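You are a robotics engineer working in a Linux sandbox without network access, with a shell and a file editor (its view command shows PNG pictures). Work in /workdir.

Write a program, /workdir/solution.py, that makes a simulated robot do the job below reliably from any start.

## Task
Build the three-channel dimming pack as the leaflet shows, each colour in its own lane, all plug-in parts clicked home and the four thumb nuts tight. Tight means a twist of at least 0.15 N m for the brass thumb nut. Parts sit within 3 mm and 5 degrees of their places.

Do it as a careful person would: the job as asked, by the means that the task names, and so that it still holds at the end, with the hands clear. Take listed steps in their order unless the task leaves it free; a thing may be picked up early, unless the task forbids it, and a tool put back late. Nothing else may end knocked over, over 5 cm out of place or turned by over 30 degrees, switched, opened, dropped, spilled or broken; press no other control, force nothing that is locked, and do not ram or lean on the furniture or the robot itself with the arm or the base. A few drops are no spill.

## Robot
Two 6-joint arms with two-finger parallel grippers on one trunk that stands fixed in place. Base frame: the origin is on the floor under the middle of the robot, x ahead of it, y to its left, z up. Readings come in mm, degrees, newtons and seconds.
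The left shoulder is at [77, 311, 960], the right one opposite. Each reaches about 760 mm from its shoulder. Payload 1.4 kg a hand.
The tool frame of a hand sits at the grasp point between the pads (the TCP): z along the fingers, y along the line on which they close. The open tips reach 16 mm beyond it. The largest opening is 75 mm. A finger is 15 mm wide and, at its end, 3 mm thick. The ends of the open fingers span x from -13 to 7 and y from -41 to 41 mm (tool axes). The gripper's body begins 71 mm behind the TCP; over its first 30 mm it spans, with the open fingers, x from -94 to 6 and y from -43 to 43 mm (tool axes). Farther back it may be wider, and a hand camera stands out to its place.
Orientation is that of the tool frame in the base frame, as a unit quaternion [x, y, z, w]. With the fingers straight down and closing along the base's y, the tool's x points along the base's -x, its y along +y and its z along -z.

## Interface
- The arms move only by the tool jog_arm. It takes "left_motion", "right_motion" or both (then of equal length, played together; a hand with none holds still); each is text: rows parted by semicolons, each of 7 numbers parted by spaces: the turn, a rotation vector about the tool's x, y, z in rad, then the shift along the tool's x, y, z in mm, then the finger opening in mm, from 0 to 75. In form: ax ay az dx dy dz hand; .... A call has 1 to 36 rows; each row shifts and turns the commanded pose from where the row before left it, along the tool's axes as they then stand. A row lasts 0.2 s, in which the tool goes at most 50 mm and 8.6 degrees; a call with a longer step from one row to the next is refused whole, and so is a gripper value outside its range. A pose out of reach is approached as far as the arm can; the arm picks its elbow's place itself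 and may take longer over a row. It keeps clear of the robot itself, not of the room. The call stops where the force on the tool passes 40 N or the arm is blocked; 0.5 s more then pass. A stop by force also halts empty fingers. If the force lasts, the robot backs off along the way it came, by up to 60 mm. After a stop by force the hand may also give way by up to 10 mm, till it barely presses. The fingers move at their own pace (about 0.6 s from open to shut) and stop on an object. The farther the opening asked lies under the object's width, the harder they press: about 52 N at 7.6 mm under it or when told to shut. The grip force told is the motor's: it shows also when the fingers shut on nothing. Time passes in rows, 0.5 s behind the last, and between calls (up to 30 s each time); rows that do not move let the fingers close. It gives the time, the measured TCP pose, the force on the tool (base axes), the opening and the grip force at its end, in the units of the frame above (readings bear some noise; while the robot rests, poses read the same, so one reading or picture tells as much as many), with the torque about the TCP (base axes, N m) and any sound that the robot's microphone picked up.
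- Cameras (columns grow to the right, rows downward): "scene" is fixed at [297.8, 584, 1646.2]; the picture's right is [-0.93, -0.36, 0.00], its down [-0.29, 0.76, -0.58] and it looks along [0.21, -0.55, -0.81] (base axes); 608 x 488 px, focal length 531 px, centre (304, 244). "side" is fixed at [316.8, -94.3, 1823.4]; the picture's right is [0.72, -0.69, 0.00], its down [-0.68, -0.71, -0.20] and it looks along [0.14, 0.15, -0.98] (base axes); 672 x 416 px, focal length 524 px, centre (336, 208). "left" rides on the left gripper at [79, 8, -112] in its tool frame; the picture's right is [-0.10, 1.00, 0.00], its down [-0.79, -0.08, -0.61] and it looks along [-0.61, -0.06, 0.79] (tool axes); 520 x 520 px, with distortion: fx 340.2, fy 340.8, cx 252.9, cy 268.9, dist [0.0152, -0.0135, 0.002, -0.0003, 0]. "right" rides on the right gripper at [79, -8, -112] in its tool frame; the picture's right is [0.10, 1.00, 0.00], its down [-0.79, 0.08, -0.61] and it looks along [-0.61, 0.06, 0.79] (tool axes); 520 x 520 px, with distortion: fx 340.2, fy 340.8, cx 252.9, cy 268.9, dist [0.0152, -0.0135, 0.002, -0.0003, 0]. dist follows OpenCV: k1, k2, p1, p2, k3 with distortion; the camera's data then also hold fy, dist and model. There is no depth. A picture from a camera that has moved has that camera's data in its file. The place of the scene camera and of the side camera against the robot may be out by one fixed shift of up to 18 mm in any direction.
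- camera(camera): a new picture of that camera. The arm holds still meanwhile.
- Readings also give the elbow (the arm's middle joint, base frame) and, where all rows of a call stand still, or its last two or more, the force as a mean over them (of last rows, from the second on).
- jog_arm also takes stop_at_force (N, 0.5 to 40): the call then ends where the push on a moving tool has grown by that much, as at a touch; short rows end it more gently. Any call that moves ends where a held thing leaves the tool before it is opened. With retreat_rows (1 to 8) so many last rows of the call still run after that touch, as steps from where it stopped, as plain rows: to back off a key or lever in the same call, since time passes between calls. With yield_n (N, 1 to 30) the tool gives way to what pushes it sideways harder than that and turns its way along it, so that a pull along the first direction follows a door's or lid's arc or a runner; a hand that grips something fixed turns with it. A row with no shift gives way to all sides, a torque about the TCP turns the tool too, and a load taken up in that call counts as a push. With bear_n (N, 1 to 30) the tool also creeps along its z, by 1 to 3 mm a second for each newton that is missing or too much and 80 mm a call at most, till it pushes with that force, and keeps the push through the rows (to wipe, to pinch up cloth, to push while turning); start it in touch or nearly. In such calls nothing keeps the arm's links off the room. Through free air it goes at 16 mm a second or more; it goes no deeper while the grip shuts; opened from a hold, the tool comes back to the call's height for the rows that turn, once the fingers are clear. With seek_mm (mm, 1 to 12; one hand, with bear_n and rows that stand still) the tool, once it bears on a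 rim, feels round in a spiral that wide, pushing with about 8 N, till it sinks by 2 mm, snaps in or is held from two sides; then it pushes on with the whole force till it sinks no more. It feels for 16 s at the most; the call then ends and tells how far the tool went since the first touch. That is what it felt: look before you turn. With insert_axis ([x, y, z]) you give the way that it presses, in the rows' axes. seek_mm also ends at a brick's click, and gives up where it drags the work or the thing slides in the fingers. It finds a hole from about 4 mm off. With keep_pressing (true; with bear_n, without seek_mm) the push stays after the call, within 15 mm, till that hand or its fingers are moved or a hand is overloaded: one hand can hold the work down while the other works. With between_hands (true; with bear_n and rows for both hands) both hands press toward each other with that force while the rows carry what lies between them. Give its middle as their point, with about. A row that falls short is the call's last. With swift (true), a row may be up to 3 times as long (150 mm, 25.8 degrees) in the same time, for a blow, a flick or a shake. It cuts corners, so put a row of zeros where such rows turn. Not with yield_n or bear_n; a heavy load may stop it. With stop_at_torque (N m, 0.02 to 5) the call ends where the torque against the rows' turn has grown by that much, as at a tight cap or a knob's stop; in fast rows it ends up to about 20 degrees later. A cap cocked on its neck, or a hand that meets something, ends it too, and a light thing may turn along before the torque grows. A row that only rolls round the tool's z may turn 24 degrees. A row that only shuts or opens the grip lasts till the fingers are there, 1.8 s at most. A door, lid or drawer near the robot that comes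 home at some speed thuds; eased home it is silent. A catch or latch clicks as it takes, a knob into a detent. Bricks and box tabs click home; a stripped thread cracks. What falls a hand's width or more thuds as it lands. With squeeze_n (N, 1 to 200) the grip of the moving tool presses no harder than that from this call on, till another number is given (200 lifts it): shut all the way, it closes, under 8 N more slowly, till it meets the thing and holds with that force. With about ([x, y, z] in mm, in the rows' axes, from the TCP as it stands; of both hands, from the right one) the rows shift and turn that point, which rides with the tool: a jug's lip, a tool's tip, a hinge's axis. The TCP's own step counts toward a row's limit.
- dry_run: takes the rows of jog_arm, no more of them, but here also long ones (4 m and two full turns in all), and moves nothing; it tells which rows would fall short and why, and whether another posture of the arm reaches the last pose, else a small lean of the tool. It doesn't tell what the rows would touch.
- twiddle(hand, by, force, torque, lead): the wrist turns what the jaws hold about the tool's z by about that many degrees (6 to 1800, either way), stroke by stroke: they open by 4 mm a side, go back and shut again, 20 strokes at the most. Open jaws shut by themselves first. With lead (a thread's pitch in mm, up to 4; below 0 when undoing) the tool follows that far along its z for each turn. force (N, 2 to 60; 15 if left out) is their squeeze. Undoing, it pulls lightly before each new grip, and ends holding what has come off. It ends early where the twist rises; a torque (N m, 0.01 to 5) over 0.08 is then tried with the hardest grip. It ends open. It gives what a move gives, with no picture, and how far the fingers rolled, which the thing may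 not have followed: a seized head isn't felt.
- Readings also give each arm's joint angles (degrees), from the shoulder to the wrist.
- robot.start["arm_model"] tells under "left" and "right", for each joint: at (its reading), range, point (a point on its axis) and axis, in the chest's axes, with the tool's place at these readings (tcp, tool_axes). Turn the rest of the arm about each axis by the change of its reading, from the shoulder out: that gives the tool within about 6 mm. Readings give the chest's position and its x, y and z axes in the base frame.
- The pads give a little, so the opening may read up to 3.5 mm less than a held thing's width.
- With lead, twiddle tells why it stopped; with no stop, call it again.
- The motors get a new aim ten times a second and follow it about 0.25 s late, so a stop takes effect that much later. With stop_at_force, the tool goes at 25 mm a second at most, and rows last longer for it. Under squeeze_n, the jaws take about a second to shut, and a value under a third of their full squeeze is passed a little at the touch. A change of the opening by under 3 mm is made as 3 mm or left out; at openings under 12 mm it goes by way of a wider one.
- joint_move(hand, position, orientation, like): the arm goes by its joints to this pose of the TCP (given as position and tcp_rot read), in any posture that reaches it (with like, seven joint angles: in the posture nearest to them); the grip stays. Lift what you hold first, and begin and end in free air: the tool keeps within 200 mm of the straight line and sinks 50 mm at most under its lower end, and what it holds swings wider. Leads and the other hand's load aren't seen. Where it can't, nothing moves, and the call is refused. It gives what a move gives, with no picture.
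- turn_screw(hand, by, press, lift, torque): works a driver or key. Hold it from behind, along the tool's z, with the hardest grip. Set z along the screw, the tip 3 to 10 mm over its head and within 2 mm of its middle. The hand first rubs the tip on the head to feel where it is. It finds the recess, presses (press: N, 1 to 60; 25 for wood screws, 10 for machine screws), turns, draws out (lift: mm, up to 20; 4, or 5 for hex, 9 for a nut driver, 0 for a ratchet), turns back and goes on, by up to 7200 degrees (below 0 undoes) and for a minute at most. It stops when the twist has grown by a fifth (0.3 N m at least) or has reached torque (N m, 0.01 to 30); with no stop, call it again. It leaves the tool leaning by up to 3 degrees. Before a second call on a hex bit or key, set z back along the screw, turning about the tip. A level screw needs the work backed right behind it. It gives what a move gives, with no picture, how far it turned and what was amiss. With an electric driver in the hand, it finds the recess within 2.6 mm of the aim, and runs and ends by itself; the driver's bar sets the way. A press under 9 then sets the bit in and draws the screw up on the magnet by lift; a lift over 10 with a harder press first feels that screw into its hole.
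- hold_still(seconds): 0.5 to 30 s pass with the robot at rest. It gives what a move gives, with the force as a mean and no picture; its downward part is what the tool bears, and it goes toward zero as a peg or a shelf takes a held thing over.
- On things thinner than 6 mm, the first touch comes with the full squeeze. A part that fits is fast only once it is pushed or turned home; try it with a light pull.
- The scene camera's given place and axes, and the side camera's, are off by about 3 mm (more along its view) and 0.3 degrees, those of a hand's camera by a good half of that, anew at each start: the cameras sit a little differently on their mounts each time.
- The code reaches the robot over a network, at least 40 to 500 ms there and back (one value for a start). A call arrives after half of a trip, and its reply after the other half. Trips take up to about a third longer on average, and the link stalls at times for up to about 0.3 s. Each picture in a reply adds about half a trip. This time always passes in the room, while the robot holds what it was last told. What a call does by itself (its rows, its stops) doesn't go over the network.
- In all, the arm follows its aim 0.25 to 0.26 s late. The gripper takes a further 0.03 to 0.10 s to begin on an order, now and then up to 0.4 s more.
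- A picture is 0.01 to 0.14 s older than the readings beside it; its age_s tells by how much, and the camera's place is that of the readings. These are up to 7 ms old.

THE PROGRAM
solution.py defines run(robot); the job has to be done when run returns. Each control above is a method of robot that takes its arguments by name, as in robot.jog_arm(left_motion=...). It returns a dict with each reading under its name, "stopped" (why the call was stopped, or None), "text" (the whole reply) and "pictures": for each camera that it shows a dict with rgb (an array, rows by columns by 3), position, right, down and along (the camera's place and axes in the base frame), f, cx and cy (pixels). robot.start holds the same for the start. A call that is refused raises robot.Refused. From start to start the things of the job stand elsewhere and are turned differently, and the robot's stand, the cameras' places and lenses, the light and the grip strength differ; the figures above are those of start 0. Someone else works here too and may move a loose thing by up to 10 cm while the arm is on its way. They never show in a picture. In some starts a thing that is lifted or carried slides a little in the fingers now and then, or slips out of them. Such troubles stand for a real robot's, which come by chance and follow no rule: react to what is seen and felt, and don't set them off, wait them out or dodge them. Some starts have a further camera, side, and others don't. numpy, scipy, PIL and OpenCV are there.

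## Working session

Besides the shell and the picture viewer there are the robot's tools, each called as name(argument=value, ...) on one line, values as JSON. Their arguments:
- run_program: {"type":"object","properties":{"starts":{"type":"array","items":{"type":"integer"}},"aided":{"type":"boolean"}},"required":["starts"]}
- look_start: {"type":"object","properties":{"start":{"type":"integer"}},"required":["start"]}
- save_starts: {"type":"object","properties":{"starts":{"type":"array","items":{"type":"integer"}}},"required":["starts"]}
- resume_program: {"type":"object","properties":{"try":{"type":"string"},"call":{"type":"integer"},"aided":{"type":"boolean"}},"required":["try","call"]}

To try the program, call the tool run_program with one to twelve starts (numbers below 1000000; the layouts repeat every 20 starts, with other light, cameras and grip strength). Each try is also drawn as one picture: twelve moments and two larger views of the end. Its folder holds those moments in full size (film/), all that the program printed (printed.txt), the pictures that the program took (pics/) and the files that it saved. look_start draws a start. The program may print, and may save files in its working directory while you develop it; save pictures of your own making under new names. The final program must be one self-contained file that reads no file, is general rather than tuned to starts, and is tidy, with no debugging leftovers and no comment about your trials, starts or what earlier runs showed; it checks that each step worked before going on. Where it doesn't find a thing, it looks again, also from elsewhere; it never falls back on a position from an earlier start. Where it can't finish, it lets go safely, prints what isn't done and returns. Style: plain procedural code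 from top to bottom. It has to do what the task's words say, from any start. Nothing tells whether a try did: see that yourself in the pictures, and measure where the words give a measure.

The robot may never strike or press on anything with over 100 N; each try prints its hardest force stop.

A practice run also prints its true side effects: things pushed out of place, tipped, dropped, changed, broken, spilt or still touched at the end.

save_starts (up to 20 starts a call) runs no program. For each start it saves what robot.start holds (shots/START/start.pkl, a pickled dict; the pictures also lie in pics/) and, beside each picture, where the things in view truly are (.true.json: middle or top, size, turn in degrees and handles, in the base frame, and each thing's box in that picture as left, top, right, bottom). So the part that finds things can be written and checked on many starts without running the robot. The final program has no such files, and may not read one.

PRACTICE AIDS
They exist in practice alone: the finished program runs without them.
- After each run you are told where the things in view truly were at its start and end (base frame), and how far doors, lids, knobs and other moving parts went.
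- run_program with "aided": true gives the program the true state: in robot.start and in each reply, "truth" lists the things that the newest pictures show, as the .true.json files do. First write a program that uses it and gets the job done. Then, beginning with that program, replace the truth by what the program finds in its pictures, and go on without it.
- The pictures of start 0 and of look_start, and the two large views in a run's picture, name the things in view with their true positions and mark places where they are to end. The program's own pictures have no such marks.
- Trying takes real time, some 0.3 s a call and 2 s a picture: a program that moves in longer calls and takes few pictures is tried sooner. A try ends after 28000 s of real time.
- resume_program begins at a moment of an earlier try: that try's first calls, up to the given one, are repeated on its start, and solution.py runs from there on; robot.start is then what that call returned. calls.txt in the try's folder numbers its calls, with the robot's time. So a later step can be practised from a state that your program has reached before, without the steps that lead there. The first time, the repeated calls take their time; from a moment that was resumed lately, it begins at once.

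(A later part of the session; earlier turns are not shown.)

```bash
cd /workdir && ls && wc -l src/* && ls dev runs | head -120
```

```text
dev
pics
runs
shots
solution.py
src
start0
tmp
    95 src/10_head.py
   109 src/20_arm.py
   101 src/30_motion.py
    58 src/40_shapes.py
    77 src/45_models.py
   135 src/50_vision.py
   151 src/55_room.py
   139 src/60_calib.py
   223 src/65_find.py
   137 src/68_stock.py
   180 src/70_grasp.py
   165 src/75_handle.py
    69 src/80_plug.py
    58 src/84_plate.py
   127 src/86_nuts.py
    94 src/88_case.py
   114 src/90_job.py
  2032 total
dev:
__pycache__
build.py
cal0.py
close.sh
draw.py
env.py
fing.py
geo1.py
geo2.py
hooks.py
kin.py
lib0.py
lst.py
mont.py
plot.py
sfm.py
sheet.py
show.py
sub.py
t1.py
t10.py
t11.py
t12.py
t13.py
t14.py
t15.py
t16.py
t17.py
t18.py
t19.py
t2.py
t20.py
t21.py
t22.py
t23.py
t24.py
t25.py
t26.py
t27.py
t28.py
t29.py
t3.py
t4.py
t5.py
t6.py
t7.py
t8.py
t9.py
tcase.py
tclose.py
tfind.py
tflow.py
tmat.py
tparts.py
tplan.py
tplate.py
tune.py
vis0.py
x1.py
x2.py
x3.py
x4.py
x5.py
x6.py

runs:
002_start0
003_start13
004_start13
005_start0
006_start1
006_start2
007_start13
008_start0
008_start3
009_start0
010_start0
011_start1
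011_start13
011_start14
011_start16
011_start19
011_start2
011_start5
011_start6
011_start8
011_start9
012_start1
013_start0
014_start0
015_start0
016_start0
017_start0
018_start0
019_start0
020_start0
021_start0
022_start0
023_start0
024_start0
025_start13
026_start13
027_start13
028_start13
028_start19
029_start13
030_start13
031_start13
032_start13
```

```bash
cd /workdir && cat src/10_head* src/20_arm* src/30_motion*
```

```text
"""Builds the three-channel dimming pack.

The hand cameras do the measuring. Sightings of the fixed case calibrate each arm, shape models fitted to the
pictures give the pose of every part, and a small search finds grasps (with regrasps on the mat where a part lies
the wrong way). Lengths are in mm and angles in radians; poses are 4 x 4 matrices in the base frame.
"""
import itertools
import math

import cv2
import numpy as np
from scipy.optimize import least_squares
from scipy.spatial import ConvexHull
from scipy.spatial.transform import Rotation

DEG = math.pi / 180
UP = np.array([0., 0., 1.])
DOWN = np.diag([-1., 1., -1.])
HANDS = ('left', 'right')

state = {}


class Trouble(Exception):
    """A step did not go as planned."""


# ---------------------------------------------------------------------------------------------------- geometry

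def about(axis, angle):
    """Rotation about a coordinate axis (0, 1 or 2); the angle may be an array."""
    i, j = (axis + 1) % 3, (axis + 2) % 3
    turn = np.zeros(np.shape(angle) + (3, 3))
    turn[..., axis, axis] = 1
    turn[..., i, i] = turn[..., j, j] = np.cos(angle)
    turn[..., j, i] = np.sin(angle)
    turn[..., i, j] = -np.sin(angle)
    return turn


def rotation(vector):
    return Rotation.from_rotvec(np.array(vector, float)).as_matrix()


def rotation_vector(turn):
    return Rotation.from_matrix(turn).as_rotvec()


def frame(position=(0, 0, 0), turn=np.eye(3)):
    position = np.asarray(position, float)
    pose = np.zeros(np.broadcast_shapes(position.shape[:-1], turn.shape[:-2]) + (4, 4))
    pose[..., :3, :3], pose[..., :3, 3], pose[..., 3, 3] = turn, position, 1
    return pose


def inverse(pose):
    back = np.swapaxes(pose[..., :3, :3], -1, -2)
    return frame(-(back @ pose[..., :3, 3:])[..., 0], back)


def carry(pose, points):
    """Points given in a frame, seen from outside it."""
    return np.asarray(points, float) @ np.swapaxes(pose[..., :3, :3], -1, -2) + pose[..., None, :3, 3]


def nudged(pose, step):
    """The pose shifted by step[:3] and turned about its own origin by step[3:], both in outer axes."""
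    step = np.asarray(step, float)
    return frame(pose[..., :3, 3] + step[..., :3], rotation(step[..., 3:]) @ pose[..., :3, :3])


def step_between(start, end):
    """The step for which nudged(start, step) is end."""
    turn = rotation_vector(end[..., :3, :3] @ np.swapaxes(start[..., :3, :3], -1, -2))
    return np.concatenate([end[..., :3, 3] - start[..., :3, 3], turn], -1)


def raised(pose, height):
    return frame(pose[..., :3, 3] + np.multiply.outer(height, UP), pose[..., :3, :3])


def unit(vector):
    return vector / np.maximum(np.linalg.norm(vector, axis=-1, keepdims=True), 1e-9)


def spread(shift, turn):
    """Covariance of a step, from its deviations in mm and degrees."""
    return np.diag(np.r_[np.ones(3) * shift, np.ones(3) * turn * DEG] ** 2)


def tool_turn(yaw, tilt):
    """Fingers down, then leaned forward (camera low) by tilt and turned about the vertical by yaw."""
    return about(2, yaw) @ about(1, -tilt) @ DOWN


# ---------------------------------------------------------------------------------------------------- arm model

SHOULDER = {'left': np.array([60., 300., 960.]), 'right': np.array([60., -300., 960.])}
SHOULDER_OFFSET, UPPER_ARM, FOREARM, WRIST_LINK = 20., 264., np.array([245., 0., 60.]), 74.
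WRIST_TO_TCP = np.array([44., 0., 166.3])
JOINT_LOW = np.array([-140, -87, -61, -177, -86, -117]) * DEG
JOINT_HIGH = np.array([140, 117, 84, -3, 86, 117]) * DEG
STIFFNESS = np.array([80., 80., 80., 10., 10., 10.]) * 1000
FRICTION = np.array([.28, .45, .3, .3, .3, .35]) * DEG
BACKLASH = .13 * DEG
LINK_WEIGHTS = np.array([12., 9., 4.5, 4., 7.])
BAR_CORNER = np.array([170., 440., 866.])
HAND_BALLS = np.array([[0, 24, 8, 8], [0, -24, 8, 8], [-44, 0, -83, 66], [81, 0, -119, 16], [-44, 0, -166, 67]], float)


def arm_chain(hand, joints):
    """Tool pose, a point on each joint axis, and the axes. At zero the upper arm stands and the fingers hang."""
    swing = about(2, joints[..., 0])
    upper, fore, wrist = (swing @ about(1, joints[..., 1:k].sum(-1)) for k in (2, 3, 4))
    bent = wrist @ about(0, joints[..., 4])
    turn = bent @ about(2, joints[..., 5]) @ DOWN
    shoulder = SHOULDER[hand] + SHOULDER_OFFSET * swing[..., 0]
    elbow = shoulder + UPPER_ARM * upper[..., 2]
    knuckle = elbow + fore @ FOREARM
    centre = knuckle - WRIST_LINK * wrist[..., 2]
    points = np.stack([SHOULDER[hand] + 0 * shoulder, shoulder, elbow, knuckle, centre, centre], -2)
    axes = np.stack([swing[..., 2], swing[..., 1], swing[..., 1], swing[..., 1], wrist[..., 0], bent[..., 2]], -2)
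    return frame(centre + turn @ WRIST_TO_TCP, turn), points, axes


def arm_pose(hand, joints):
    return arm_chain(hand, joints)[0]


def arm_joints(hand, pose, least_bend=1.):
    """Joints for a tool pose. A pose beyond reach is drawn in towards the shoulder, at its own height."""
    centre = pose[..., :3, 3] - pose[..., :3, :3] @ WRIST_TO_TCP - SHOULDER[hand]
    swing = np.arctan2(centre[..., 1], centre[..., 0])
    rest = about(2, -swing) @ pose[..., :3, :3] @ DOWN
    pitch = np.arctan2(rest[..., 0, 2], rest[..., 2, 2])
    out = np.hypot(centre[..., 0], centre[..., 1]) - SHOULDER_OFFSET + WRIST_LINK * np.sin(pitch)
    up = centre[..., 2] + WRIST_LINK * np.cos(pitch)
    length, crook = np.linalg.norm(FOREARM), math.atan2(FOREARM[0], FOREARM[2])
    cosine = (out ** 2 + up ** 2 - UPPER_ARM ** 2 - length ** 2) / (2 * UPPER_ARM * length)
    bend = np.arccos(np.clip(cosine, -1, math.cos(least_bend * DEG)))
    along, across = UPPER_ARM + length * np.cos(bend), length * np.sin(bend)
    lean = np.arccos(np.clip(up / np.hypot(along, across), -1, 1)) - np.arctan2(across, along)
    return np.stack([swing, lean, bend - crook, pitch - lean - bend + crook, -np.arcsin(np.clip(rest[..., 1, 2], -1, 1)),
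                     np.arctan2(rest[..., 1, 0], rest[..., 1, 1])], -1)


def arm_jacobian(hand, joints, point=None):
    """Step of a point on the tool (the TCP by default) for each radian of each joint."""
    pose, points, axes = arm_chain(hand, joints)
    point = pose[:3, 3] if point is None else point
    return np.vstack([np.cross(axes, point - points).T, axes.T])


def gravity_torques(hand, joints):
    pose, points, axes = arm_chain(hand, joints)
    gripper = carry(pose, [[-44, 0, -90]])
    masses = np.concatenate([(points[..., 1:4, :] + points[..., 2:5, :]) / 2, points[..., 5:, :], gripper], -2)
    borne = (np.arange(5) >= np.arange(6)[:, None] - 1) * LINK_WEIGHTS
    levers = borne @ masses - borne.sum(1)[:, None] * points
    return (np.cross(levers, -UP) * axes).sum(-1) / 1000


def joint_errors(hand, joints, terms=None):
    """How far the joints truly lie from their readings: an offset and a sag under gravity."""
    terms = state[hand]['terms'] if terms is None else terms
    return terms[:6] + terms[6:12] * gravity_torques(hand, joints)


def camera_mount(hand, terms=None):
    terms = state[hand]['terms'] if terms is None else terms
    return nudged(state[hand]['mount'], terms[12:18])


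def true_pose(hand, joints, terms=None):
    terms = state[hand]['terms'] if terms is None else terms
    return frame(terms[18:]) @ arm_pose(hand, joints + joint_errors(hand, joints, terms))


def readings_for(hand, pose):
    """The joint readings at which the tool truly has this pose."""
    joints = arm_joints(hand, frame(-state[hand]['terms'][18:]) @ pose, 18.)
    return np.clip(joints - joint_errors(hand, joints - joint_errors(hand, joints)), JOINT_LOW, JOINT_HIGH)


def body_room(hand, joints):
    """How far the hand stays from the bar that carries the arms, from its own shoulder and from its upper arm."""
    pose, points, _ = arm_chain(hand, joints)
    balls, shoulder, upper = carry(pose, HAND_BALLS[:, :3]), points[..., 1:2, :], points[..., 2:3, :] - points[..., 1:2, :]
    beyond = np.stack([balls[..., 0], np.abs(balls[..., 1]), balls[..., 2]], -1) - BAR_CORNER
    bar = np.linalg.norm(np.maximum(beyond, 0), axis=-1) + np.minimum(beyond.max(-1), 0)
    base = np.linalg.norm(balls - SHOULDER[hand] + 40 * UP, axis=-1) - 92
    share = np.clip(((balls - shoulder) * upper).sum(-1, keepdims=True) / UPPER_ARM ** 2, 0, 1)
    arm = np.linalg.norm(balls - shoulder - share * upper, axis=-1) - 50
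    return (np.minimum(np.minimum(bar, base), arm) - HAND_BALLS[:, 3]).min(-1)


def joint_slack(hand, pose):
    """The least room, in degrees, that any joint has left at a pose; negative where it can't be reached."""
    true = arm_joints(hand, frame(-state[hand]['terms'][18:]) @ pose)
    read = true - joint_errors(hand, true)
    slack = np.minimum(np.minimum(read - JOINT_LOW, JOINT_HIGH - read).min(-1), true[..., 2] - JOINT_LOW[2] - 3 * DEG)
    return np.minimum(slack / DEG, body_room(hand, read) / 3)


# ---------------------------------------------------------------------------------------------------- moving

def reading(hand, name):
    return state['reply'][f'{hand}_{name}']


def read_pose(hand):
    return frame(reading(hand, 'position'), Rotation.from_quat(reading(hand, 'tcp_rot')).as_matrix())


def read_joints(hand):
    """The joints as read, but for the first: it bears no weight, so its link trails the motor by the backlash."""
    return np.r_[state[hand]['swing'], arm_joints(hand, read_pose(hand))[1:]]


def take_reply(reply):
    state['reply'] = reply
    state['sounds'] += reply['text'].partition('heard:')[2]
    for hand in HANDS:
        motor = arm_joints(hand, read_pose(hand))[0]
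        state[hand]['swing'] = np.clip(state[hand].get('swing', motor), motor - BACKLASH, motor + BACKLASH)


def tool_pose(hand):
    return true_pose(hand, read_joints(hand))


def play(hand, aims, gaps=None, **options):
    """Commands one joint aim a row. Tells whether the rows ran through."""
    arm = state[hand]
    gaps = [arm['gap']] * len(aims) if gaps is None else gaps
    poses = arm_pose(hand, np.vstack([arm['aim'], np.clip(aims, JOINT_LOW, JOINT_HIGH)]))
    steps = inverse(poses[:-1]) @ poses[1:]
    rows = [' '.join(f'{value:.5f}' for value in (*rotation_vector(step[:3, :3]), *step[:3, 3], gap))
            for step, gap in zip(steps, gaps)]
    for first in range(0, len(rows), 36):
        take_reply(state['robot'].jog_arm(**{hand + '_motion': '; '.join(rows[first:first + 36])}, **options))
        if state['reply']['stopped']:
            arm.update(aim=np.clip(read_joints(hand), JOINT_LOW, JOINT_HIGH), gap=gaps[first], anchored=False)
            return False
    arm.update(aim=arm_joints(hand, poses[-1]), gap=gaps[-1])
    return True


def paced(hand, corners, pace=1.):
    """Rows through joint aims, eased in and out, at a share of the top speed."""
    corners = np.clip(corners, JOINT_LOW, JOINT_HIGH)
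    fine = np.vstack([np.linspace(a, b, 12, endpoint=False) for a, b in zip(corners, corners[1:])] + [corners[-1]])
    poses = arm_pose(hand, fine)
    steps = step_between(poses[:-1], poses[1:])
    effort = np.maximum(np.linalg.norm(steps[:, :3], axis=1) / 46, np.linalg.norm(steps[:, 3:], axis=1) / (8 * DEG))
    clock = np.r_[0, np.cumsum(effort / pace + 1e-9)]
    speeds = np.ones(math.ceil(clock[-1] + 1))
    speeds[[0, -1]] = .5
    marks = np.cumsum(speeds) / speeds.sum() * clock[-1]
    return np.column_stack([np.interp(marks, clock, column) for column in fine.T])


def straight(hand, start, end):
    """Joint readings along a straight line of the tool."""
    step = step_between(start, end)
    count = math.ceil(max(np.linalg.norm(step[:3]) / 12, np.linalg.norm(step[3:]) / (4 * DEG), 1))
    return readings_for(hand, nudged(start, np.linspace(0, 1, count + 1)[1:, None] * step))


def follow(hand, corners, pace=1., gap=None):
    """Takes the arm through joint readings, aiming past them by its droop and friction."""
    arm = state[hand]
    corners = np.vstack([read_joints(hand), corners])
    drag, aims = arm['aim'] - corners[0] - arm['droop'], [arm['aim']]
    for before, after in zip(corners, corners[1:]):
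        share = np.minimum(np.abs(after - before) / (.15 * DEG), 1)
        drag = (1 - share) * np.clip(drag, -FRICTION, FRICTION) + share * FRICTION * np.sign(after - before)
        aims.append(after + arm['droop'] + drag)
    rows = paced(hand, aims, pace)
    if not play(hand, rows, None if gap is None else [gap] * len(rows)):
        raise Trouble(f'the {hand} arm was stopped: {state["reply"]["stopped"]}')
    miss = corners[-1] - read_joints(hand)
    if np.abs(miss).max() > 8 * DEG:
        arm.update(aim=np.clip(read_joints(hand), JOINT_LOW, JOINT_HIGH), anchored=False)
        raise Trouble(f'the {hand} arm fell short of its goal')
    arm['droop'] = np.clip(arm['droop'] + .4 * np.clip(miss, -DEG, DEG), -2 * DEG, 2 * DEG)


def anchor(hand):
    """Makes the commanded pose known, in free air."""
    joints = np.clip(read_joints(hand) + state[hand]['droop'], JOINT_LOW + 2 * DEG, JOINT_HIGH - 2 * DEG)
    pose = arm_pose(hand, joints)
    side = 1 if hand == 'left' else -1
    like = np.insert(joints / DEG * [-side, 1, 1, 1, side, side] + [0, 0, 90, 90, 90, 0], 2, 0)
    take_reply(state['robot'].joint_move(hand=hand, position=pose[:3, 3].tolist(), like=like.tolist(),
                                         orientation=Rotation.from_matrix(pose[:3, :3]).as_quat().tolist()))
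    state[hand].update(aim=joints, anchored=True)


def set_gap(hand, gap, **options):
    """Moves the fingers and gives the opening that they reach."""
    play(hand, [state[hand]['aim']], [float(np.clip(gap, 0, 75))], **options)
    return reading(hand, 'finger_gap')
```

```bash
cd /workdir && cat src/40_shapes* src/45_models* src/50_vision*
```

```text
# ---------------------------------------------------------------------------------------------------- shapes

def rectangle(length, width, z, x=0., y=0.):
    """Corners of a level rectangle that is length long in x and width wide in y."""
    return np.array([[x + i * length / 2, y + j * width / 2, z] for i, j in ((1, 1), (-1, 1), (-1, -1), (1, -1))])


def circle(radius, z, x=0., y=0., count=20):
    angles = np.arange(count) * 2 * math.pi / count
    return np.column_stack([x + radius * np.cos(angles), y + radius * np.sin(angles), np.full(count, float(z))])


def block(length, width, bottom, top, x=0., y=0.):
    return np.vstack([rectangle(length, width, bottom, x, y), rectangle(length, width, top, x, y)])


def drum(radius, bottom, top, x=0., y=0., count=20):
    return np.vstack([circle(radius, bottom, x, y, count), circle(radius, top, x, y, count)])


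def loop(points):
    return np.vstack([points, points[:1]])


def make_shape(solids, lines=(), screens=(), spacing=3.):
    """A model from convex solids (whose edges show), drawn lines, and convex screens (which only hide things)."""
    planes, first, edges = [], [], []
    for index, points in enumerate([*solids, *screens]):
        hull = ConvexHull(points)
        first.append(len(planes))
        planes.extend(np.unique(hull.equations.round(4), axis=0))
        for face, others in enumerate(hull.neighbors if index < len(solids) else []):
            for other in others[others > face]:
                normals = hull.equations[[face, other], :3]
                ends = points[np.intersect1d(hull.simplices[face], hull.simplices[other])]
                if normals[0] @ normals[1] < .9995:
                    edges.append((*ends, normals if normals[0] @ normals[1] > .75 else np.zeros((2, 3))))
    edges += [(a, b, np.zeros((2, 3))) for line in lines for a, b in zip(line, line[1:])]
    samples = []
    for a, b, normals in edges:
        count = max(1, round(np.linalg.norm(b - a) / spacing))
        samples += [(a + (b - a) * (k + .5) / count, unit(b - a), normals) for k in range(count)]
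    at, along, sides = (np.array(column) for column in zip(*samples))
    return dict(solids=[*solids, *screens], corners=np.vstack([*solids, *screens]), planes=np.array(planes),
                first=first, at=at, along=along, sides=sides)


def blocks_sight(shape, pose, eye, points, swell):
    """Which of the points the shape, swollen by so many mm, hides from the eye."""
    eye, points = (eye - pose[:3, 3]) @ pose[:3, :3], (points - pose[:3, 3]) @ pose[:3, :3]
    normals = shape['planes'][:, :3]
    rates = (points - eye) @ normals.T + 1e-9
    shares = (swell - shape['planes'][:, 3] - normals @ eye) / rates
    enter = np.maximum.reduceat(np.where(rates < 0, shares, 0), shape['first'], 1)
    leave = np.minimum.reduceat(np.where(rates > 0, shares, 1), shape['first'], 1)
    return (np.maximum(enter, 0) < np.minimum(leave, 1)).any(1)


# ---------------------------------------------------------------------------------------------------- the kit

LANES = (62., 0., -62.)
STUDS = [(x, y) for x in (53., -53.) for y in (103., -103.)]
SOCKETS = {'outlet': (37., 28., 34.), 'fuse': (1., 12., 24.), 'dimmer': (-35., 30., 36.)}
BOARD_Z, RIM, STUD_TOP, POST, CASE_FOOT, MAT_DROP, TABLE_DROP = 761., 26.3, 36.3, 6.8, 5., 9.5, 20.5


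def case_shape():
    """The open case. Its origin is the middle of the board; x points away from the dimmers' side."""
    lines, screens = [], []
    for side in (-1, 1):
        screens += [block(2.7, 232, -CASE_FOOT, RIM, x=side * 64.65), block(132, 2.7, -CASE_FOOT, RIM, y=side * 114.65)]
        for inset, z in ((.1, RIM), (2.75, RIM), (4.3, 0), (.1, -CASE_FOOT)):
            lines += [np.array([[side * (66 - inset), y, z] for y in (-108, 108)]),
                      np.array([[x, side * (116 - inset), z] for x in (-58, 58)])]
    for (x, length, width), y in itertools.product(SOCKETS.values(), LANES):
        lines += [loop(rectangle(length + 2 * out, width + 2 * out, z, x, y))
                  for out, z in ((.25, 0), (.25, 4.7), (1.75, 6.8), (3.4, 6.8), (3.4, 0))]
        for side in (-1, 1):
            screens += [np.vstack([block(3.1, width + 6.8, 0, 4.7, x + side * (length / 2 + 1.85), y),
                                   rectangle(1.6, width + 6.8, 6.8, x + side * (length / 2 + 2.6), y)]),
                        np.vstack([block(length + 6.8, 3.1, 0, 4.7, x, y + side * (width / 2 + 1.85)),
                                   rectangle(length + 6.8, 1.6, 6.8, x, y + side * (width / 2 + 2.6))])]
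    screens += [drum(radius, 0, top, x, y, 6) for x, y in STUDS for radius, top in ((5.5, RIM), (3.3, STUD_TOP))]
    return make_shape([], lines, screens, 5.)


FINGER = np.array([[14.5, -5, 2.6], [12, -8, 2.8], [4, -15, 3.7], [-3, -23, 4.9], [-10, -32, 6.2], [-18, -43, 9],
                   [-29, -62, 13.6], [-38, -96, 17.3], [-71, -96, 25]])
FINGER_EDGE = 6.5


def finger_slices(gap):
    """Both fingers as convex slices; FINGER holds a height, how far the blade reaches back there, and its thickness."""
    return [np.array([[x, side * (gap / 2 + y), z] for z, back, thick in pair for x in (FINGER_EDGE, back)
                      for y in (0, thick)]) for side in (-1, 1) for pair in zip(FINGER, FINGER[1:])]


def gripper_shape(gap):
    if ('gripper', gap) not in state:
        state['gripper', gap] = make_shape([block(104, 104, -130, -69, x=-44)], screens=finger_slices(gap), spacing=99)
    return state['gripper', gap]


def plate_shape():
    """The face plate. Its origin is the middle of its top."""
    solids, lines = [block(132, 232, -3, 0)], [loop(circle(3.7, 0, x, y, 12)) for x, y in STUDS]
    for y in LANES:
        lines += [loop(circle(radius, 0, -35, y, count)) for radius, count in ((20.2, 32), (16.65, 32), (4.3, 12))]
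        lines += [loop(rectangle(30, 36, 0, 37, y))]
        solids += [np.vstack([drum(5, 0, POST - .8, 1, y), circle(4.2, POST, 1, y)])]
    return make_shape(solids, lines, [block(52, 6.2, 0, 28, 7, y) for y in (-31, 31)], 4.)


def kind(colours, size, solids, lines=(), marks=(), body=1, round_body=False):
    """A kind of part, centred on its body. Marks are spots that stand out on its top or bottom face."""
    return dict(colours=colours, size=np.array(size, float), shape=make_shape(solids, lines, spacing=2.),
                body=np.vstack(solids[:body]), marks=np.array(marks, float).reshape(-1, 3), round=round_body)


LANE_COLOURS = ('red', 'green', 'blue')
COLOURS = (*LANE_COLOURS, 'yellow', 'white')
CASE, PLATE, PLATE_SEAT = case_shape(), plate_shape(), frame([0, 0, RIM + 3])
KINDS = {
    'outlet': kind(['white'], (28, 34, 32), [block(27.8, 33.8, -16, 16)],
                   [loop(rectangle(8.9, 2.3, 16, 0, y)) for y in (-6.3, 6.3)], [(0, -6.3, 16), (0, 6.3, 16)]),
    'fuse': kind(['yellow'], (12, 24, 22), [block(11.6, 23.7, -10.85, 10.85)],
                 [loop(rectangle(4.2, 2.4, 11.1, 0, y)) for y in (-7, 7)], [(0, -7, 11.2), (0, 7, 11.2)]),
    'dimmer': kind(LANE_COLOURS, (30, 36, 24), [block(29.5, 35.5, -11.8, 11.8), drum(3, 11.8, 33.5)], marks=[(0, 0, 14)]),
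    'nut': kind(['yellow'], (24, 24, 9), [drum(11.9, -4.5, 4.5, count=28), drum(7.1, -8.5, -4.5)],
                [loop(circle(3.6, z, count=12)) for z in (-8.5, 4.5)], [(0, 0, 4.5), (0, 0, -8.5)], 2, True),
    'lens': kind(LANE_COLOURS, (17, 17, 8), [np.vstack([circle(8.3, -4)] + [
        circle(8.3 * math.cos(angle), 4 + 5.6 * math.sin(angle)) for angle in np.arange(0, 90, 20) * DEG])], round_body=True),
    'knob': kind(LANE_COLOURS, (26, 26, 18), [np.vstack([circle(13.85, -9, count=28), circle(12.8, 9.2, count=28)])],
                 marks=[(0, 0, -9)], round_body=True),
}
# ---------------------------------------------------------------------------------------------------- pictures

VIEW_SHIFT = 1.6


def picture_pose(picture):
    turn = Rotation.from_matrix(np.column_stack([picture['right'], picture['down'], picture['along']])).as_matrix()
    return frame(picture['position'], turn)


def make_view(picture, hand=None):
    smooth = cv2.GaussianBlur(picture['rgb'].astype(np.float32), (0, 0), .7)
    view = dict(image=smooth.round().astype(np.uint8),
                slopes=[cv2.Scharr(smooth, -1, *way).round().astype(np.int16) for way in ((1, 0), (0, 1))],
                focal=np.array([picture['f'], picture.get('fy', picture['f'])]), hand=hand, camera=picture_pose(picture),
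                centre=np.array([picture['cx'], picture['cy']]), lens=np.array(picture.get('dist', [0.] * 5), float))
    if hand:
        view.update(joints=read_joints(hand), gap=reading(hand, 'finger_gap'))
        place_view(view)
    return view


def place_view(view):
    """Sets a hand camera's view where the present calibration puts it."""
    view['tool'] = true_pose(view['hand'], view['joints'])
    view['camera'] = view['tool'] @ camera_mount(view['hand'])


def look(camera):
    reply = state['robot'].camera(camera=camera)
    state['sounds'] += reply['text'].partition('heard:')[2]
    return make_view(reply['pictures'][camera], camera if camera in HANDS else None)


def project(view, points):
    local = (points - view['camera'][:3, 3]) @ view['camera'][:3, :3]
    flat = local[..., :2] / np.maximum(local[..., 2:], 1)
    k1, k2, p1, p2, _ = view['lens']
    square = np.minimum((flat ** 2).sum(-1, keepdims=True), 2)
    bent = flat * (1 + k1 * square + k2 * square ** 2 + 2 * flat @ [[p2], [p1]]) + square * [p2, p1]
    return bent * view['focal'] + view['centre']


def rays(view, pixels):
    lens = np.array([[view['focal'][0], 0, view['centre'][0]], [0, view['focal'][1], view['centre'][1]], [0, 0, 1]])
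    flat = cv2.undistortPoints(np.array(pixels, float).reshape(-1, 1, 2), lens, view['lens']).reshape(-1, 2)
    return unit(np.column_stack([flat, np.ones(len(flat))]) @ view['camera'][:3, :3].T)


def on_level(view, pixels, z):
    ways = rays(view, pixels)
    return view['camera'][:3, 3] + ways * (z - view['camera'][2, 3]) / np.minimum(ways[:, 2:], -.02)


def sample(image, pixels):
    """Picture values at an array of pixel positions."""
    flat = np.asarray(pixels, np.float32).reshape(-1, pixels.shape[-2], 2)
    values = cv2.remap(image, flat, None, cv2.INTER_CUBIC, borderMode=cv2.BORDER_REPLICATE)
    return values.astype(np.float32).reshape(pixels.shape[:-1] + image.shape[2:])


def in_sight(view, points, blockers=(), swell=1.):
    """Which points lie in the picture, behind neither the hand nor one of the (shape, pose) blockers."""
    pixels = project(view, points)
    seen = ((pixels > 3) & (pixels < np.array(view['image'].shape[1::-1]) - 4)).all(-1)
    if view['hand']:
        blockers = [*blockers, (gripper_shape(round(view['gap'])), view['tool'])]
    for shape, pose in blockers:
        seen[seen] = ~blocks_sight(shape, pose, view['camera'][:3, 3], points[seen], swell)
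    return seen


def edge_evidence(view, shape, pose, blockers, reach):
    """For each visible edge sample: how a step of the pose moves it, and the picture's edges near it."""
    eye, axes = view['camera'][:3, 3], view['camera'][:3, :3]
    facing = (shape['sides'] * (carry(inverse(pose), [eye]) - shape['at'])[:, None]).sum(-1)
    index = np.flatnonzero(facing[:, 0] * facing[:, 1] <= 0)
    at, along = carry(pose, shape['at'][index]), shape['along'][index] @ pose[:3, :3].T
    seen = (np.abs((unit(at - eye) * along).sum(1)) < .96) & in_sight(view, at, blockers)
    seen[seen] = ~blocks_sight(shape, pose, eye, at[seen], -.12)
    if seen.sum() < 6:
        return None
    at, along, index = at[seen], along[seen], index[seen]
    pixels = project(view, at)
    tangent = unit(project(view, at + along) - pixels)
    normal = tangent[:, ::-1] * [1, -1]
    offsets = np.arange(-reach - .5, reach + .6, .5)
    probes = pixels[:, None] + normal[:, None] * offsets[:, None]
    slopes = np.stack([sample(slope, probes) for slope in view['slopes']], -1) / 32
    across, lengthwise = (np.linalg.norm((slopes * way[:, None, None]).sum(-1), axis=-1) for way in (normal, tangent))
    left, middle, right = across[:, :-2], across[:, 1:-1], across[:, 2:]
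    strength = np.where((middle > left) & (middle >= right), np.maximum(middle - 1.5 * lengthwise[:, 1:-1], 0), 0)
    peaks = offsets[1:-1] + .25 * (left - right) / np.minimum(left - 2 * middle + right, -1e-6)
    best = np.argsort(-strength, 1)[:, :2 + int(reach / 3)]
    strength, peaks = np.take_along_axis(strength, best, 1), np.take_along_axis(np.clip(peaks, -99, 99), best, 1)
    local = (at - eye) @ axes
    pull = np.column_stack([normal, -(normal * local[:, :2]).sum(1) / local[:, 2]]) / local[:, 2:] @ axes.T
    pull *= view['focal'][0]
    return np.hstack([pull, np.cross(at - pose[:3, 3], pull)]), peaks, strength ** 2 / (strength ** 2 + 25), index


def fit_edges(views, shape, pose, prior, blockers=(), reaches=(8, 3), tries=1, guess=None):
    """The pose, near the given one, at which the shape's edges fall on the pictures' edges.

    Gives a dict with the pose, the information that the pictures hold on it, the number of samples in sight and the
    share of them that match. Each of several views may be a little shifted; the dict holds these shifts, too.
    """
    start, pose, extra = pose, pose if guess is None else guess, 3 * len(views) * (len(views) > 1)
    firmness = np.diag(np.r_[np.zeros(6), np.full(extra, VIEW_SHIFT ** -2)])
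    firmness[:6, :6] = np.linalg.inv(prior)
    for stage, reach in enumerate(reaches):
        found = [(k, edge_evidence(view, shape, pose, blockers, reach)) for k, view in enumerate(views)]
        found = [(k, *evidence) for k, evidence in found if evidence]
        if not found:
            return dict(pose=start, information=np.zeros((6, 6)), count=0, match=0., shifts=np.zeros((len(views), 3)))
        moves = np.vstack([np.hstack([move, np.kron(np.arange(extra // 3) == k, move[:, :3])]) for k, move, *_ in found])
        peaks, weights = (np.vstack([entry[column] for entry in found]) for column in (2, 3))
        home = np.r_[step_between(pose, start), np.zeros(extra)]
        steps = np.zeros((tries if stage == 0 else 1, 6 + extra))
        steps[1:, :6] = np.random.default_rng(0).multivariate_normal(np.zeros(6), prior, len(steps) - 1)
        worth = min(1, 60 * len(found) / len(moves))
        for blur in np.geomspace(reach / (3 if len(steps) > 1 else 2), .6, 9):
            belief = weights * np.exp(-.5 * ((peaks - (steps @ moves.T)[..., None]) / blur) ** 2)
            total = belief.sum(-1) + 1e-9
            trust = total / (total + .15) * worth / max(blur / 2, .4) ** 2
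            information = moves.T @ (trust[..., None] * moves)
            wanted = (trust * (belief * peaks).sum(-1) / total) @ moves + firmness @ home
            steps = np.linalg.solve(information + firmness, wanted[..., None])[..., 0]
        best = np.argmax(worth * np.log(total + .15).sum(1) - .5 * ((steps - home) @ firmness * (steps - home)).sum(1))
        pose = nudged(pose, steps[best, :6])
    return dict(pose=pose, information=information[best, :6, :6], count=len(moves),
                match=float(np.minimum(total[best] / .6, 1).mean()),
                shifts=steps[best, 6:].reshape(-1, 3) if extra else np.zeros((1, 3)))
```

```bash
cd /workdir && cat src/55_room* src/60_calib*
```

```text
# ---------------------------------------------------------------------------------------------------- finding a way

MAP_CORNER, MAP_SIZE = np.array([0., -900.]), (1000, 1700)
HEADROOM = 62.
BAR = make_shape([block(260, 860, 815, 895, 30)], spacing=999)
TABLE = block(700, 1200, -99, -TABLE_DROP, 100)
MAT = block(310, 758, -TABLE_DROP, -MAT_DROP, -45.5, -8)
SURROUNDINGS = [block(900, 200, -99, 900, 0, -690), block(300, 300, -99, 40, 210, 585),
                *(block(100, 480, -99, 60 * k - 20, 145 + 20 * k, -10) for k in range(1, 7))]


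def hand_points(gap):
    """Points on the outside of the gripper, its camera and the wrist, in the tool frame."""
    lengths = np.r_[0, np.cumsum(np.linalg.norm(np.diff(FINGER[:, :2], axis=0), axis=1))]
    back = np.column_stack([np.interp(np.arange(0, lengths[-1] - 15, 6), lengths, column) for column in FINGER.T])
    front = [(z, FINGER_EDGE, np.interp(-z, -FINGER[:, 0], FINGER[:, 2])) for z in np.arange(FINGER[0, 0], -70, -7)]
    fingers = [[x, side * (gap / 2 + y), z] for z, x, thick in [*back, *front] for side in (-1, 1) for y in (0, thick)]
    body = [[x, y, z] for x in (-98, 10) for y in np.linspace(-48, 48, 7) for z in (-68, -100)]
    camera = [[x, y, z] for x, z in ((90, -100), (104, -118), (70, -114), (50, -116), (28, -116)) for y in (-20, -7, 7, 20)]
    return np.vstack([fingers, body, camera, circle(45, -170, -44, count=6), circle(45, -250, -44, count=6)])


def height_map(things, swell=2):
    """The top of everything over each mm of the floor plan, for (solids, pose) pairs on the station."""
    tops = np.full(MAP_SIZE, 600, np.float32)
    placed = [carry(pose, points) for solids, pose in things for points in solids]
    for points in sorted(placed, key=lambda points: points[:, 2].max()):
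        outline = cv2.convexHull(np.round((points[:, :2] - MAP_CORNER)[:, ::-1] * 8).astype(np.int32))
        cv2.fillConvexPoly(tops, outline, float(points[:, 2].max()), shift=3)
    return cv2.dilate(tops, cv2.getStructuringElement(cv2.MORPH_ELLIPSE, (2 * swell + 1,) * 2))


def clearance(tops, poses, points):
    """How high the points of each pose stay over the map."""
    placed = carry(poses, points)
    cells = np.clip(np.rint(placed[..., :2] - MAP_CORNER).astype(int), 0, np.array(MAP_SIZE) - 1)
    return (placed[..., 2] - tops[cells[..., 0], cells[..., 1]]).min(-1)


def fixtures():
    """Table, mat, wall, cloth, leaflet, the rack that the plate comes on, and the case."""
    if 'case' not in state:
        return [([TABLE], frame([500, 0, BOARD_Z]))]
    return [([TABLE, MAT, *SURROUNDINGS, *state['rack']], state['station']),
            ([block(132, 232, -9, 0), *CASE['solids']], state['case'])]


def obstacles(without=()):
    return fixtures() + [(part['shape']['solids'], part['pose']) for part in state['parts']
                         if not any(part is other for other in without)]


def moving_points(hand):
    """The gripper with what it holds."""
    points, held = hand_points(state[hand]['gap']), state[hand].get('held')
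    return np.vstack([points, carry(held['grip'], held['shape']['corners'])]) if held else points


def overhead(pose, points):
    """The pose, lifted where needed so that the points pass over everything on the mat."""
    return raised(pose, max(0., BOARD_Z + HEADROOM - carry(pose, points)[:, 2].min()))


def travel(hand, goal, gap=None, pace=1.):
    """Takes the tool straight up, across and straight down to the goal."""
    if not state[hand]['anchored']:
        rise(hand)
    start, points = tool_pose(hand), moving_points(hand)
    tops = height_map(obstacles(), 8)
    for extra in (0, 25, 50, 90, 140):
        lift, drop = raised(overhead(start, points), extra), raised(overhead(goal, points), extra)
        across = np.linspace(readings_for(hand, lift), readings_for(hand, drop), 24)
        if min(clearance(tops, true_pose(hand, across[2:-2]), points).min(), body_room(hand, across[2:-2]).min()) > 8:
            break
    follow(hand, np.vstack([straight(hand, start, lift), across, straight(hand, drop, goal)]), pace, gap)


def rise(hand):
    """Lifts the tool clear of the work, and makes its commanded pose known if a stop has lost it."""
    start = tool_pose(hand)
    follow(hand, straight(hand, start, overhead(raised(start, 10.), moving_points(hand))), .5)
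    if not state[hand]['anchored']:
        anchor(hand)


def nudge(hand, step, pace=.5):
    """Shifts the commanded pose by a small step, taking up the first joint's backlash."""
    arm = state[hand]
    aim = arm_joints(hand, nudged(arm_pose(hand, arm['aim']), step))
    swing = aim[0] - arm['aim'][0]
    slack = arm['swing'] - arm_joints(hand, read_pose(hand))[0] + BACKLASH * np.sign(swing)
    aim[0] += slack * min(1, abs(swing) / (.04 * DEG)) ** 2
    if not play(hand, paced(hand, [arm['aim'], aim], pace)):
        raise Trouble(f'the {hand} arm was stopped: {state["reply"]["stopped"]}')


def settle(hand, goal, within):
    """Creeps up on a goal close by, without leaning on whatever may be in the way."""
    spent = np.zeros(3)
    for _ in range(4):
        error = step_between(tool_pose(hand), goal)
        askew = np.linalg.norm(error[3:]) > .6 * DEG
        shift = np.clip(spent + .9 * error[:3], -4, 4) - spent
        if np.linalg.norm(shift) < .9 * within and not askew:
            break
        nudge(hand, np.r_[shift, .8 * askew * error[3:]])
        spent += shift


def park(hand):
    side = 1 if hand == 'left' else -1
    pose = frame(SHOULDER[hand] + [205, side * 115, 50], tool_turn(side * 20 * DEG, 0))
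    if np.linalg.norm(tool_pose(hand)[:3, 3] - pose[:3, 3]) > 40:
        travel(hand, pose)


def take_turn(hand):
    """Clears the other arm away so that this one can work."""
    park(HANDS[1 - HANDS.index(hand)])


def bearing(hand, point):
    return math.atan2(point[1] - SHOULDER[hand][1], point[0] - SHOULDER[hand][0])


def viewpoint(hand, target, heading, slant, distance, row=125):
    """The reachable tool pose nearest to the wish that shows the target at a row in the picture's middle."""
    turns, slants, ranges = (grid.ravel() for grid in np.meshgrid(
        np.arange(-180, 180, 10) * DEG, np.arange(-10, 71, 5) * DEG, distance * np.array([1, 1.15, 1.35, 1.6])))
    mount = camera_mount(hand)
    ray = mount[:3, :3] @ unit(np.array([0, (row - 269) / 340, 1]))
    poses = frame(target, tool_turn(heading + turns, slants - math.atan2(-ray[0], ray[2])))
    poses = poses @ frame(-mount[:3, 3] - ranges[:, None] * ray)
    cost = np.abs(turns) * (.3 + math.sin(abs(slant))) + np.abs(slants - slant) + np.log(ranges / distance)
    order = np.argsort(cost)
    order = order[~blocks_sight(BAR, np.eye(4), np.array(target, float), (poses[order] @ mount)[:, :3, 3], 15)]
    order = order[joint_slack(hand, poses[order]) > 5][:200]
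    order = order[clearance(height_map(obstacles(), 10), poses[order], moving_points(hand)) > 20]
    order = order[carry(poses[order], moving_points(hand))[..., 2].min(-1) > BOARD_Z + 45]
    return (poses[order[0]], cost[order[0]]) if len(order) else (None, math.inf)


def look_at(hand, target, heading, slant, distance, gap=None):
    """A view of the target, or None if the arm can't get one."""
    pose = viewpoint(hand, target, heading, slant, distance)[0]
    if pose is None:
        return None
    travel(hand, pose, gap)
    return look(hand)


# ---------------------------------------------------------------------------------------------------- calibration

USUAL_TERMS = np.r_[0, -.65, np.zeros(5), .05, .035, .4, .48, np.zeros(10)] * DEG
TERM_SPREAD = np.r_[np.array([.5, .4, .6, 2.5, 1.5, 3, .005, .015, .02, .08, .08, .005]) * DEG,
                    1.7, 1.2, 1.5, np.full(3, .2 * DEG), 10, 5, 4]
PLAY = np.array([.06, .05, .05, .1, .12, .13]) * DEG


def case_pose(numbers):
    return frame([*numbers[:2], BOARD_Z], about(2, numbers[2]))


def sighting_errors(numbers, hand, joints, seen):
    """Steps from the case to where an arm's sightings put it. The numbers hold both arms' terms and the case's place."""
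    terms = numbers[21 * HANDS.index(hand):][:21]
    return step_between(case_pose(numbers[42:]), true_pose(hand, joints, terms) @ camera_mount(hand, terms) @ seen)


def recalibrate():
    """Fits both arms' errors, their cameras' mounts and the place of the case to all sightings."""
    spreads, start = np.r_[TERM_SPREAD, TERM_SPREAD, 100, 100, .3], np.r_[USUAL_TERMS, USUAL_TERMS, state['numbers'][42:]]
    sightings = {hand: [np.array(column) for column in zip(*state[hand]['sightings'])] for hand in HANDS}

    def misfit(scaled):
        errors = [scaled]
        for hand in HANDS:
            if sightings[hand]:
                joints, seen, weights = sightings[hand]
                errors.append((weights @ sighting_errors(start + scaled * spreads, hand, joints, seen)[..., None]).ravel())
        return np.concatenate(errors)

    best = least_squares(misfit, (state['numbers'] - start) / spreads, loss='soft_l1', f_scale=2., max_nfev=10, ftol=1e-4)
    state['numbers'] = start + best.x * spreads
    state['doubt'] = np.linalg.inv(best.jac.T @ best.jac) * np.outer(spreads, spreads)
    state['left']['terms'], state['right']['terms'] = state['numbers'][:21], state['numbers'][21:42]
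    state['case'] = state['station'] = case_pose(state['numbers'][42:])


def play_spread(view, point):
    """Covariance of the step by which the joints' play shifts what a view shows at a point."""
    jacobian = arm_jacobian(view['hand'], view['joints'], point)
    return (jacobian * PLAY ** 2) @ jacobian.T + spread(.25, .04)


def case_spread(view):
    """Covariance of the step by which the case may seem displaced in a view."""
    seen = inverse(view['camera']) @ state['case']
    nudges = np.eye(45) * 1e-5
    slope = np.array([sighting_errors(state['numbers'] + nudge, view['hand'], view['joints'], seen) for nudge in nudges]) / 1e-5
    return slope.T @ state['doubt'] @ slope + play_spread(view, state['case'][:3, 3])


def note_sighting(view, fit):
    covariance = np.linalg.inv(fit['information'] + np.linalg.inv(spread(30, 10))) + play_spread(view, fit['pose'][:3, 3])
    sightings = state[view['hand']]['sightings']
    sightings.append((view['joints'], inverse(view['camera']) @ fit['pose'], np.linalg.inv(np.linalg.cholesky(covariance))))
    del sightings[20:-25]
    recalibrate()
    place_view(view)


def guess_case(view):
    """Poses that the case may have, judged by the largest green patches."""
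    red, green, blue = np.moveaxis(view['image'] + 4., -1, 0)
    mask = cv2.morphologyEx(np.uint8((green > 1.2 * red) & (green > 1.1 * blue)), cv2.MORPH_CLOSE, np.ones((7, 7)))
    outlines = sorted(cv2.findContours(mask, cv2.RETR_EXTERNAL, cv2.CHAIN_APPROX_NONE)[0], key=cv2.contourArea)
    guesses = []
    for outline in outlines[:-4:-1]:
        corners = cv2.boxPoints(cv2.minAreaRect(on_level(view, outline[:, 0], BOARD_Z + RIM / 2)[:, :2].astype(np.float32)))
        short, long = sorted((corners[1] - corners[0], corners[2] - corners[1]), key=np.linalg.norm)
        if 150 < np.linalg.norm(long) < 300 and 60 < np.linalg.norm(short) < 190:
            guesses.append(frame([*corners.mean(0), BOARD_Z], about(2, math.atan(-long[0] / (long[1] + 1e-9)))))
    return guesses


def sight_case(view, search=False):
    """Fits the case in a view and learns from it. Tells whether it was found."""
    if search:
        fits = [fit_edges([view], CASE, guess, spread((7, 7, 10), (3, 3, 2)), (), (20, 8, 3), 80) for guess in guess_case(view)]
    else:
        prior = 2 * case_spread(view)
        reach = float(np.clip(3 + 4 * np.sqrt(np.trace(prior[:3, :3])), 6, 30).round())
        fits = [fit_edges([view], CASE, state['case'], prior, (), (reach, 6, 3)[reach < 10:], 12 if reach < 10 else 60)]
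    fit = max(fits, key=lambda fit: fit['match'], default=None)
    if fit is None or fit['count'] < 300 or fit['match'] < .55:
        return False
    note_sighting(view, fit)
    return True


def find_case():
    """A rough place of the case, from a fixed camera or else from a hand held over the table."""
    for camera in ('scene', 'side'):
        if camera in state['robot'].start['pictures']:
            for guess in guess_case(look(camera)):
                return guess
    for hand, x, y in itertools.product(HANDS, (500, 380, 620), (0, -150, 150)):
        take_turn(hand)
        view = look_at(hand, [x, y, BOARD_Z], 0., 20 * DEG, 380)
        for guess in guess_case(view) if view else []:
            return guess
    raise Trouble('the case was not found')


def calibrate(hand):
    """Looks at the case from many postures."""
    take_turn(hand)
    greys = []
    for turn, slant, distance in ((0, 15, 340), (0, 20, 270), (-45, 25, 260), (-90, 10, 270), (-30, 50, 300), (0, 62, 360),
                                  (30, 50, 240), (90, 10, 270), (45, 25, 260), (0, 0, 230), (0, 35, 200)):
        middle = state['case'][:3, 3]
        view = look_at(hand, middle, bearing(hand, middle) + turn * DEG, slant * DEG, distance)
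        if view and not (state[hand]['sightings'] and sight_case(view)):
            sight_case(view, search=True)
        if view:
            beside = carry(state['case'], np.linspace([-95, -110, -MAT_DROP], [-95, 110, -MAT_DROP], 20))
            greys.extend(sample(view['image'], project(view, beside))[in_sight(view, beside)])
    if len(state[hand]['sightings']) < 5:
        raise Trouble(f'the {hand} camera could not make out the case')
    state[hand]['grey'] = np.median(greys, 0)


def begin(robot):
    state.clear()
    state.update(robot=robot, reply=robot.start, sounds='', parts=[], rack=[], reserved=[], counted=0, setbacks=0,
                 numbers=np.r_[USUAL_TERMS, USUAL_TERMS, np.zeros(3)])
    for hand in HANDS:
        mount = inverse(read_pose(hand)) @ picture_pose(robot.start['pictures'][hand])
        state[hand] = dict(terms=USUAL_TERMS, droop=np.zeros(6), gap=75., mount=mount, sightings=[])
    take_reply(robot.start)
    for hand in HANDS:
        anchor(hand)
        park(hand)
    state['case'] = state['station'] = find_case()
    state['numbers'][42:] = [*state['case'][:2, 3], rotation_vector(state['case'][:3, :3])[2]]
    for hand in HANDS:
        calibrate(hand)
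```

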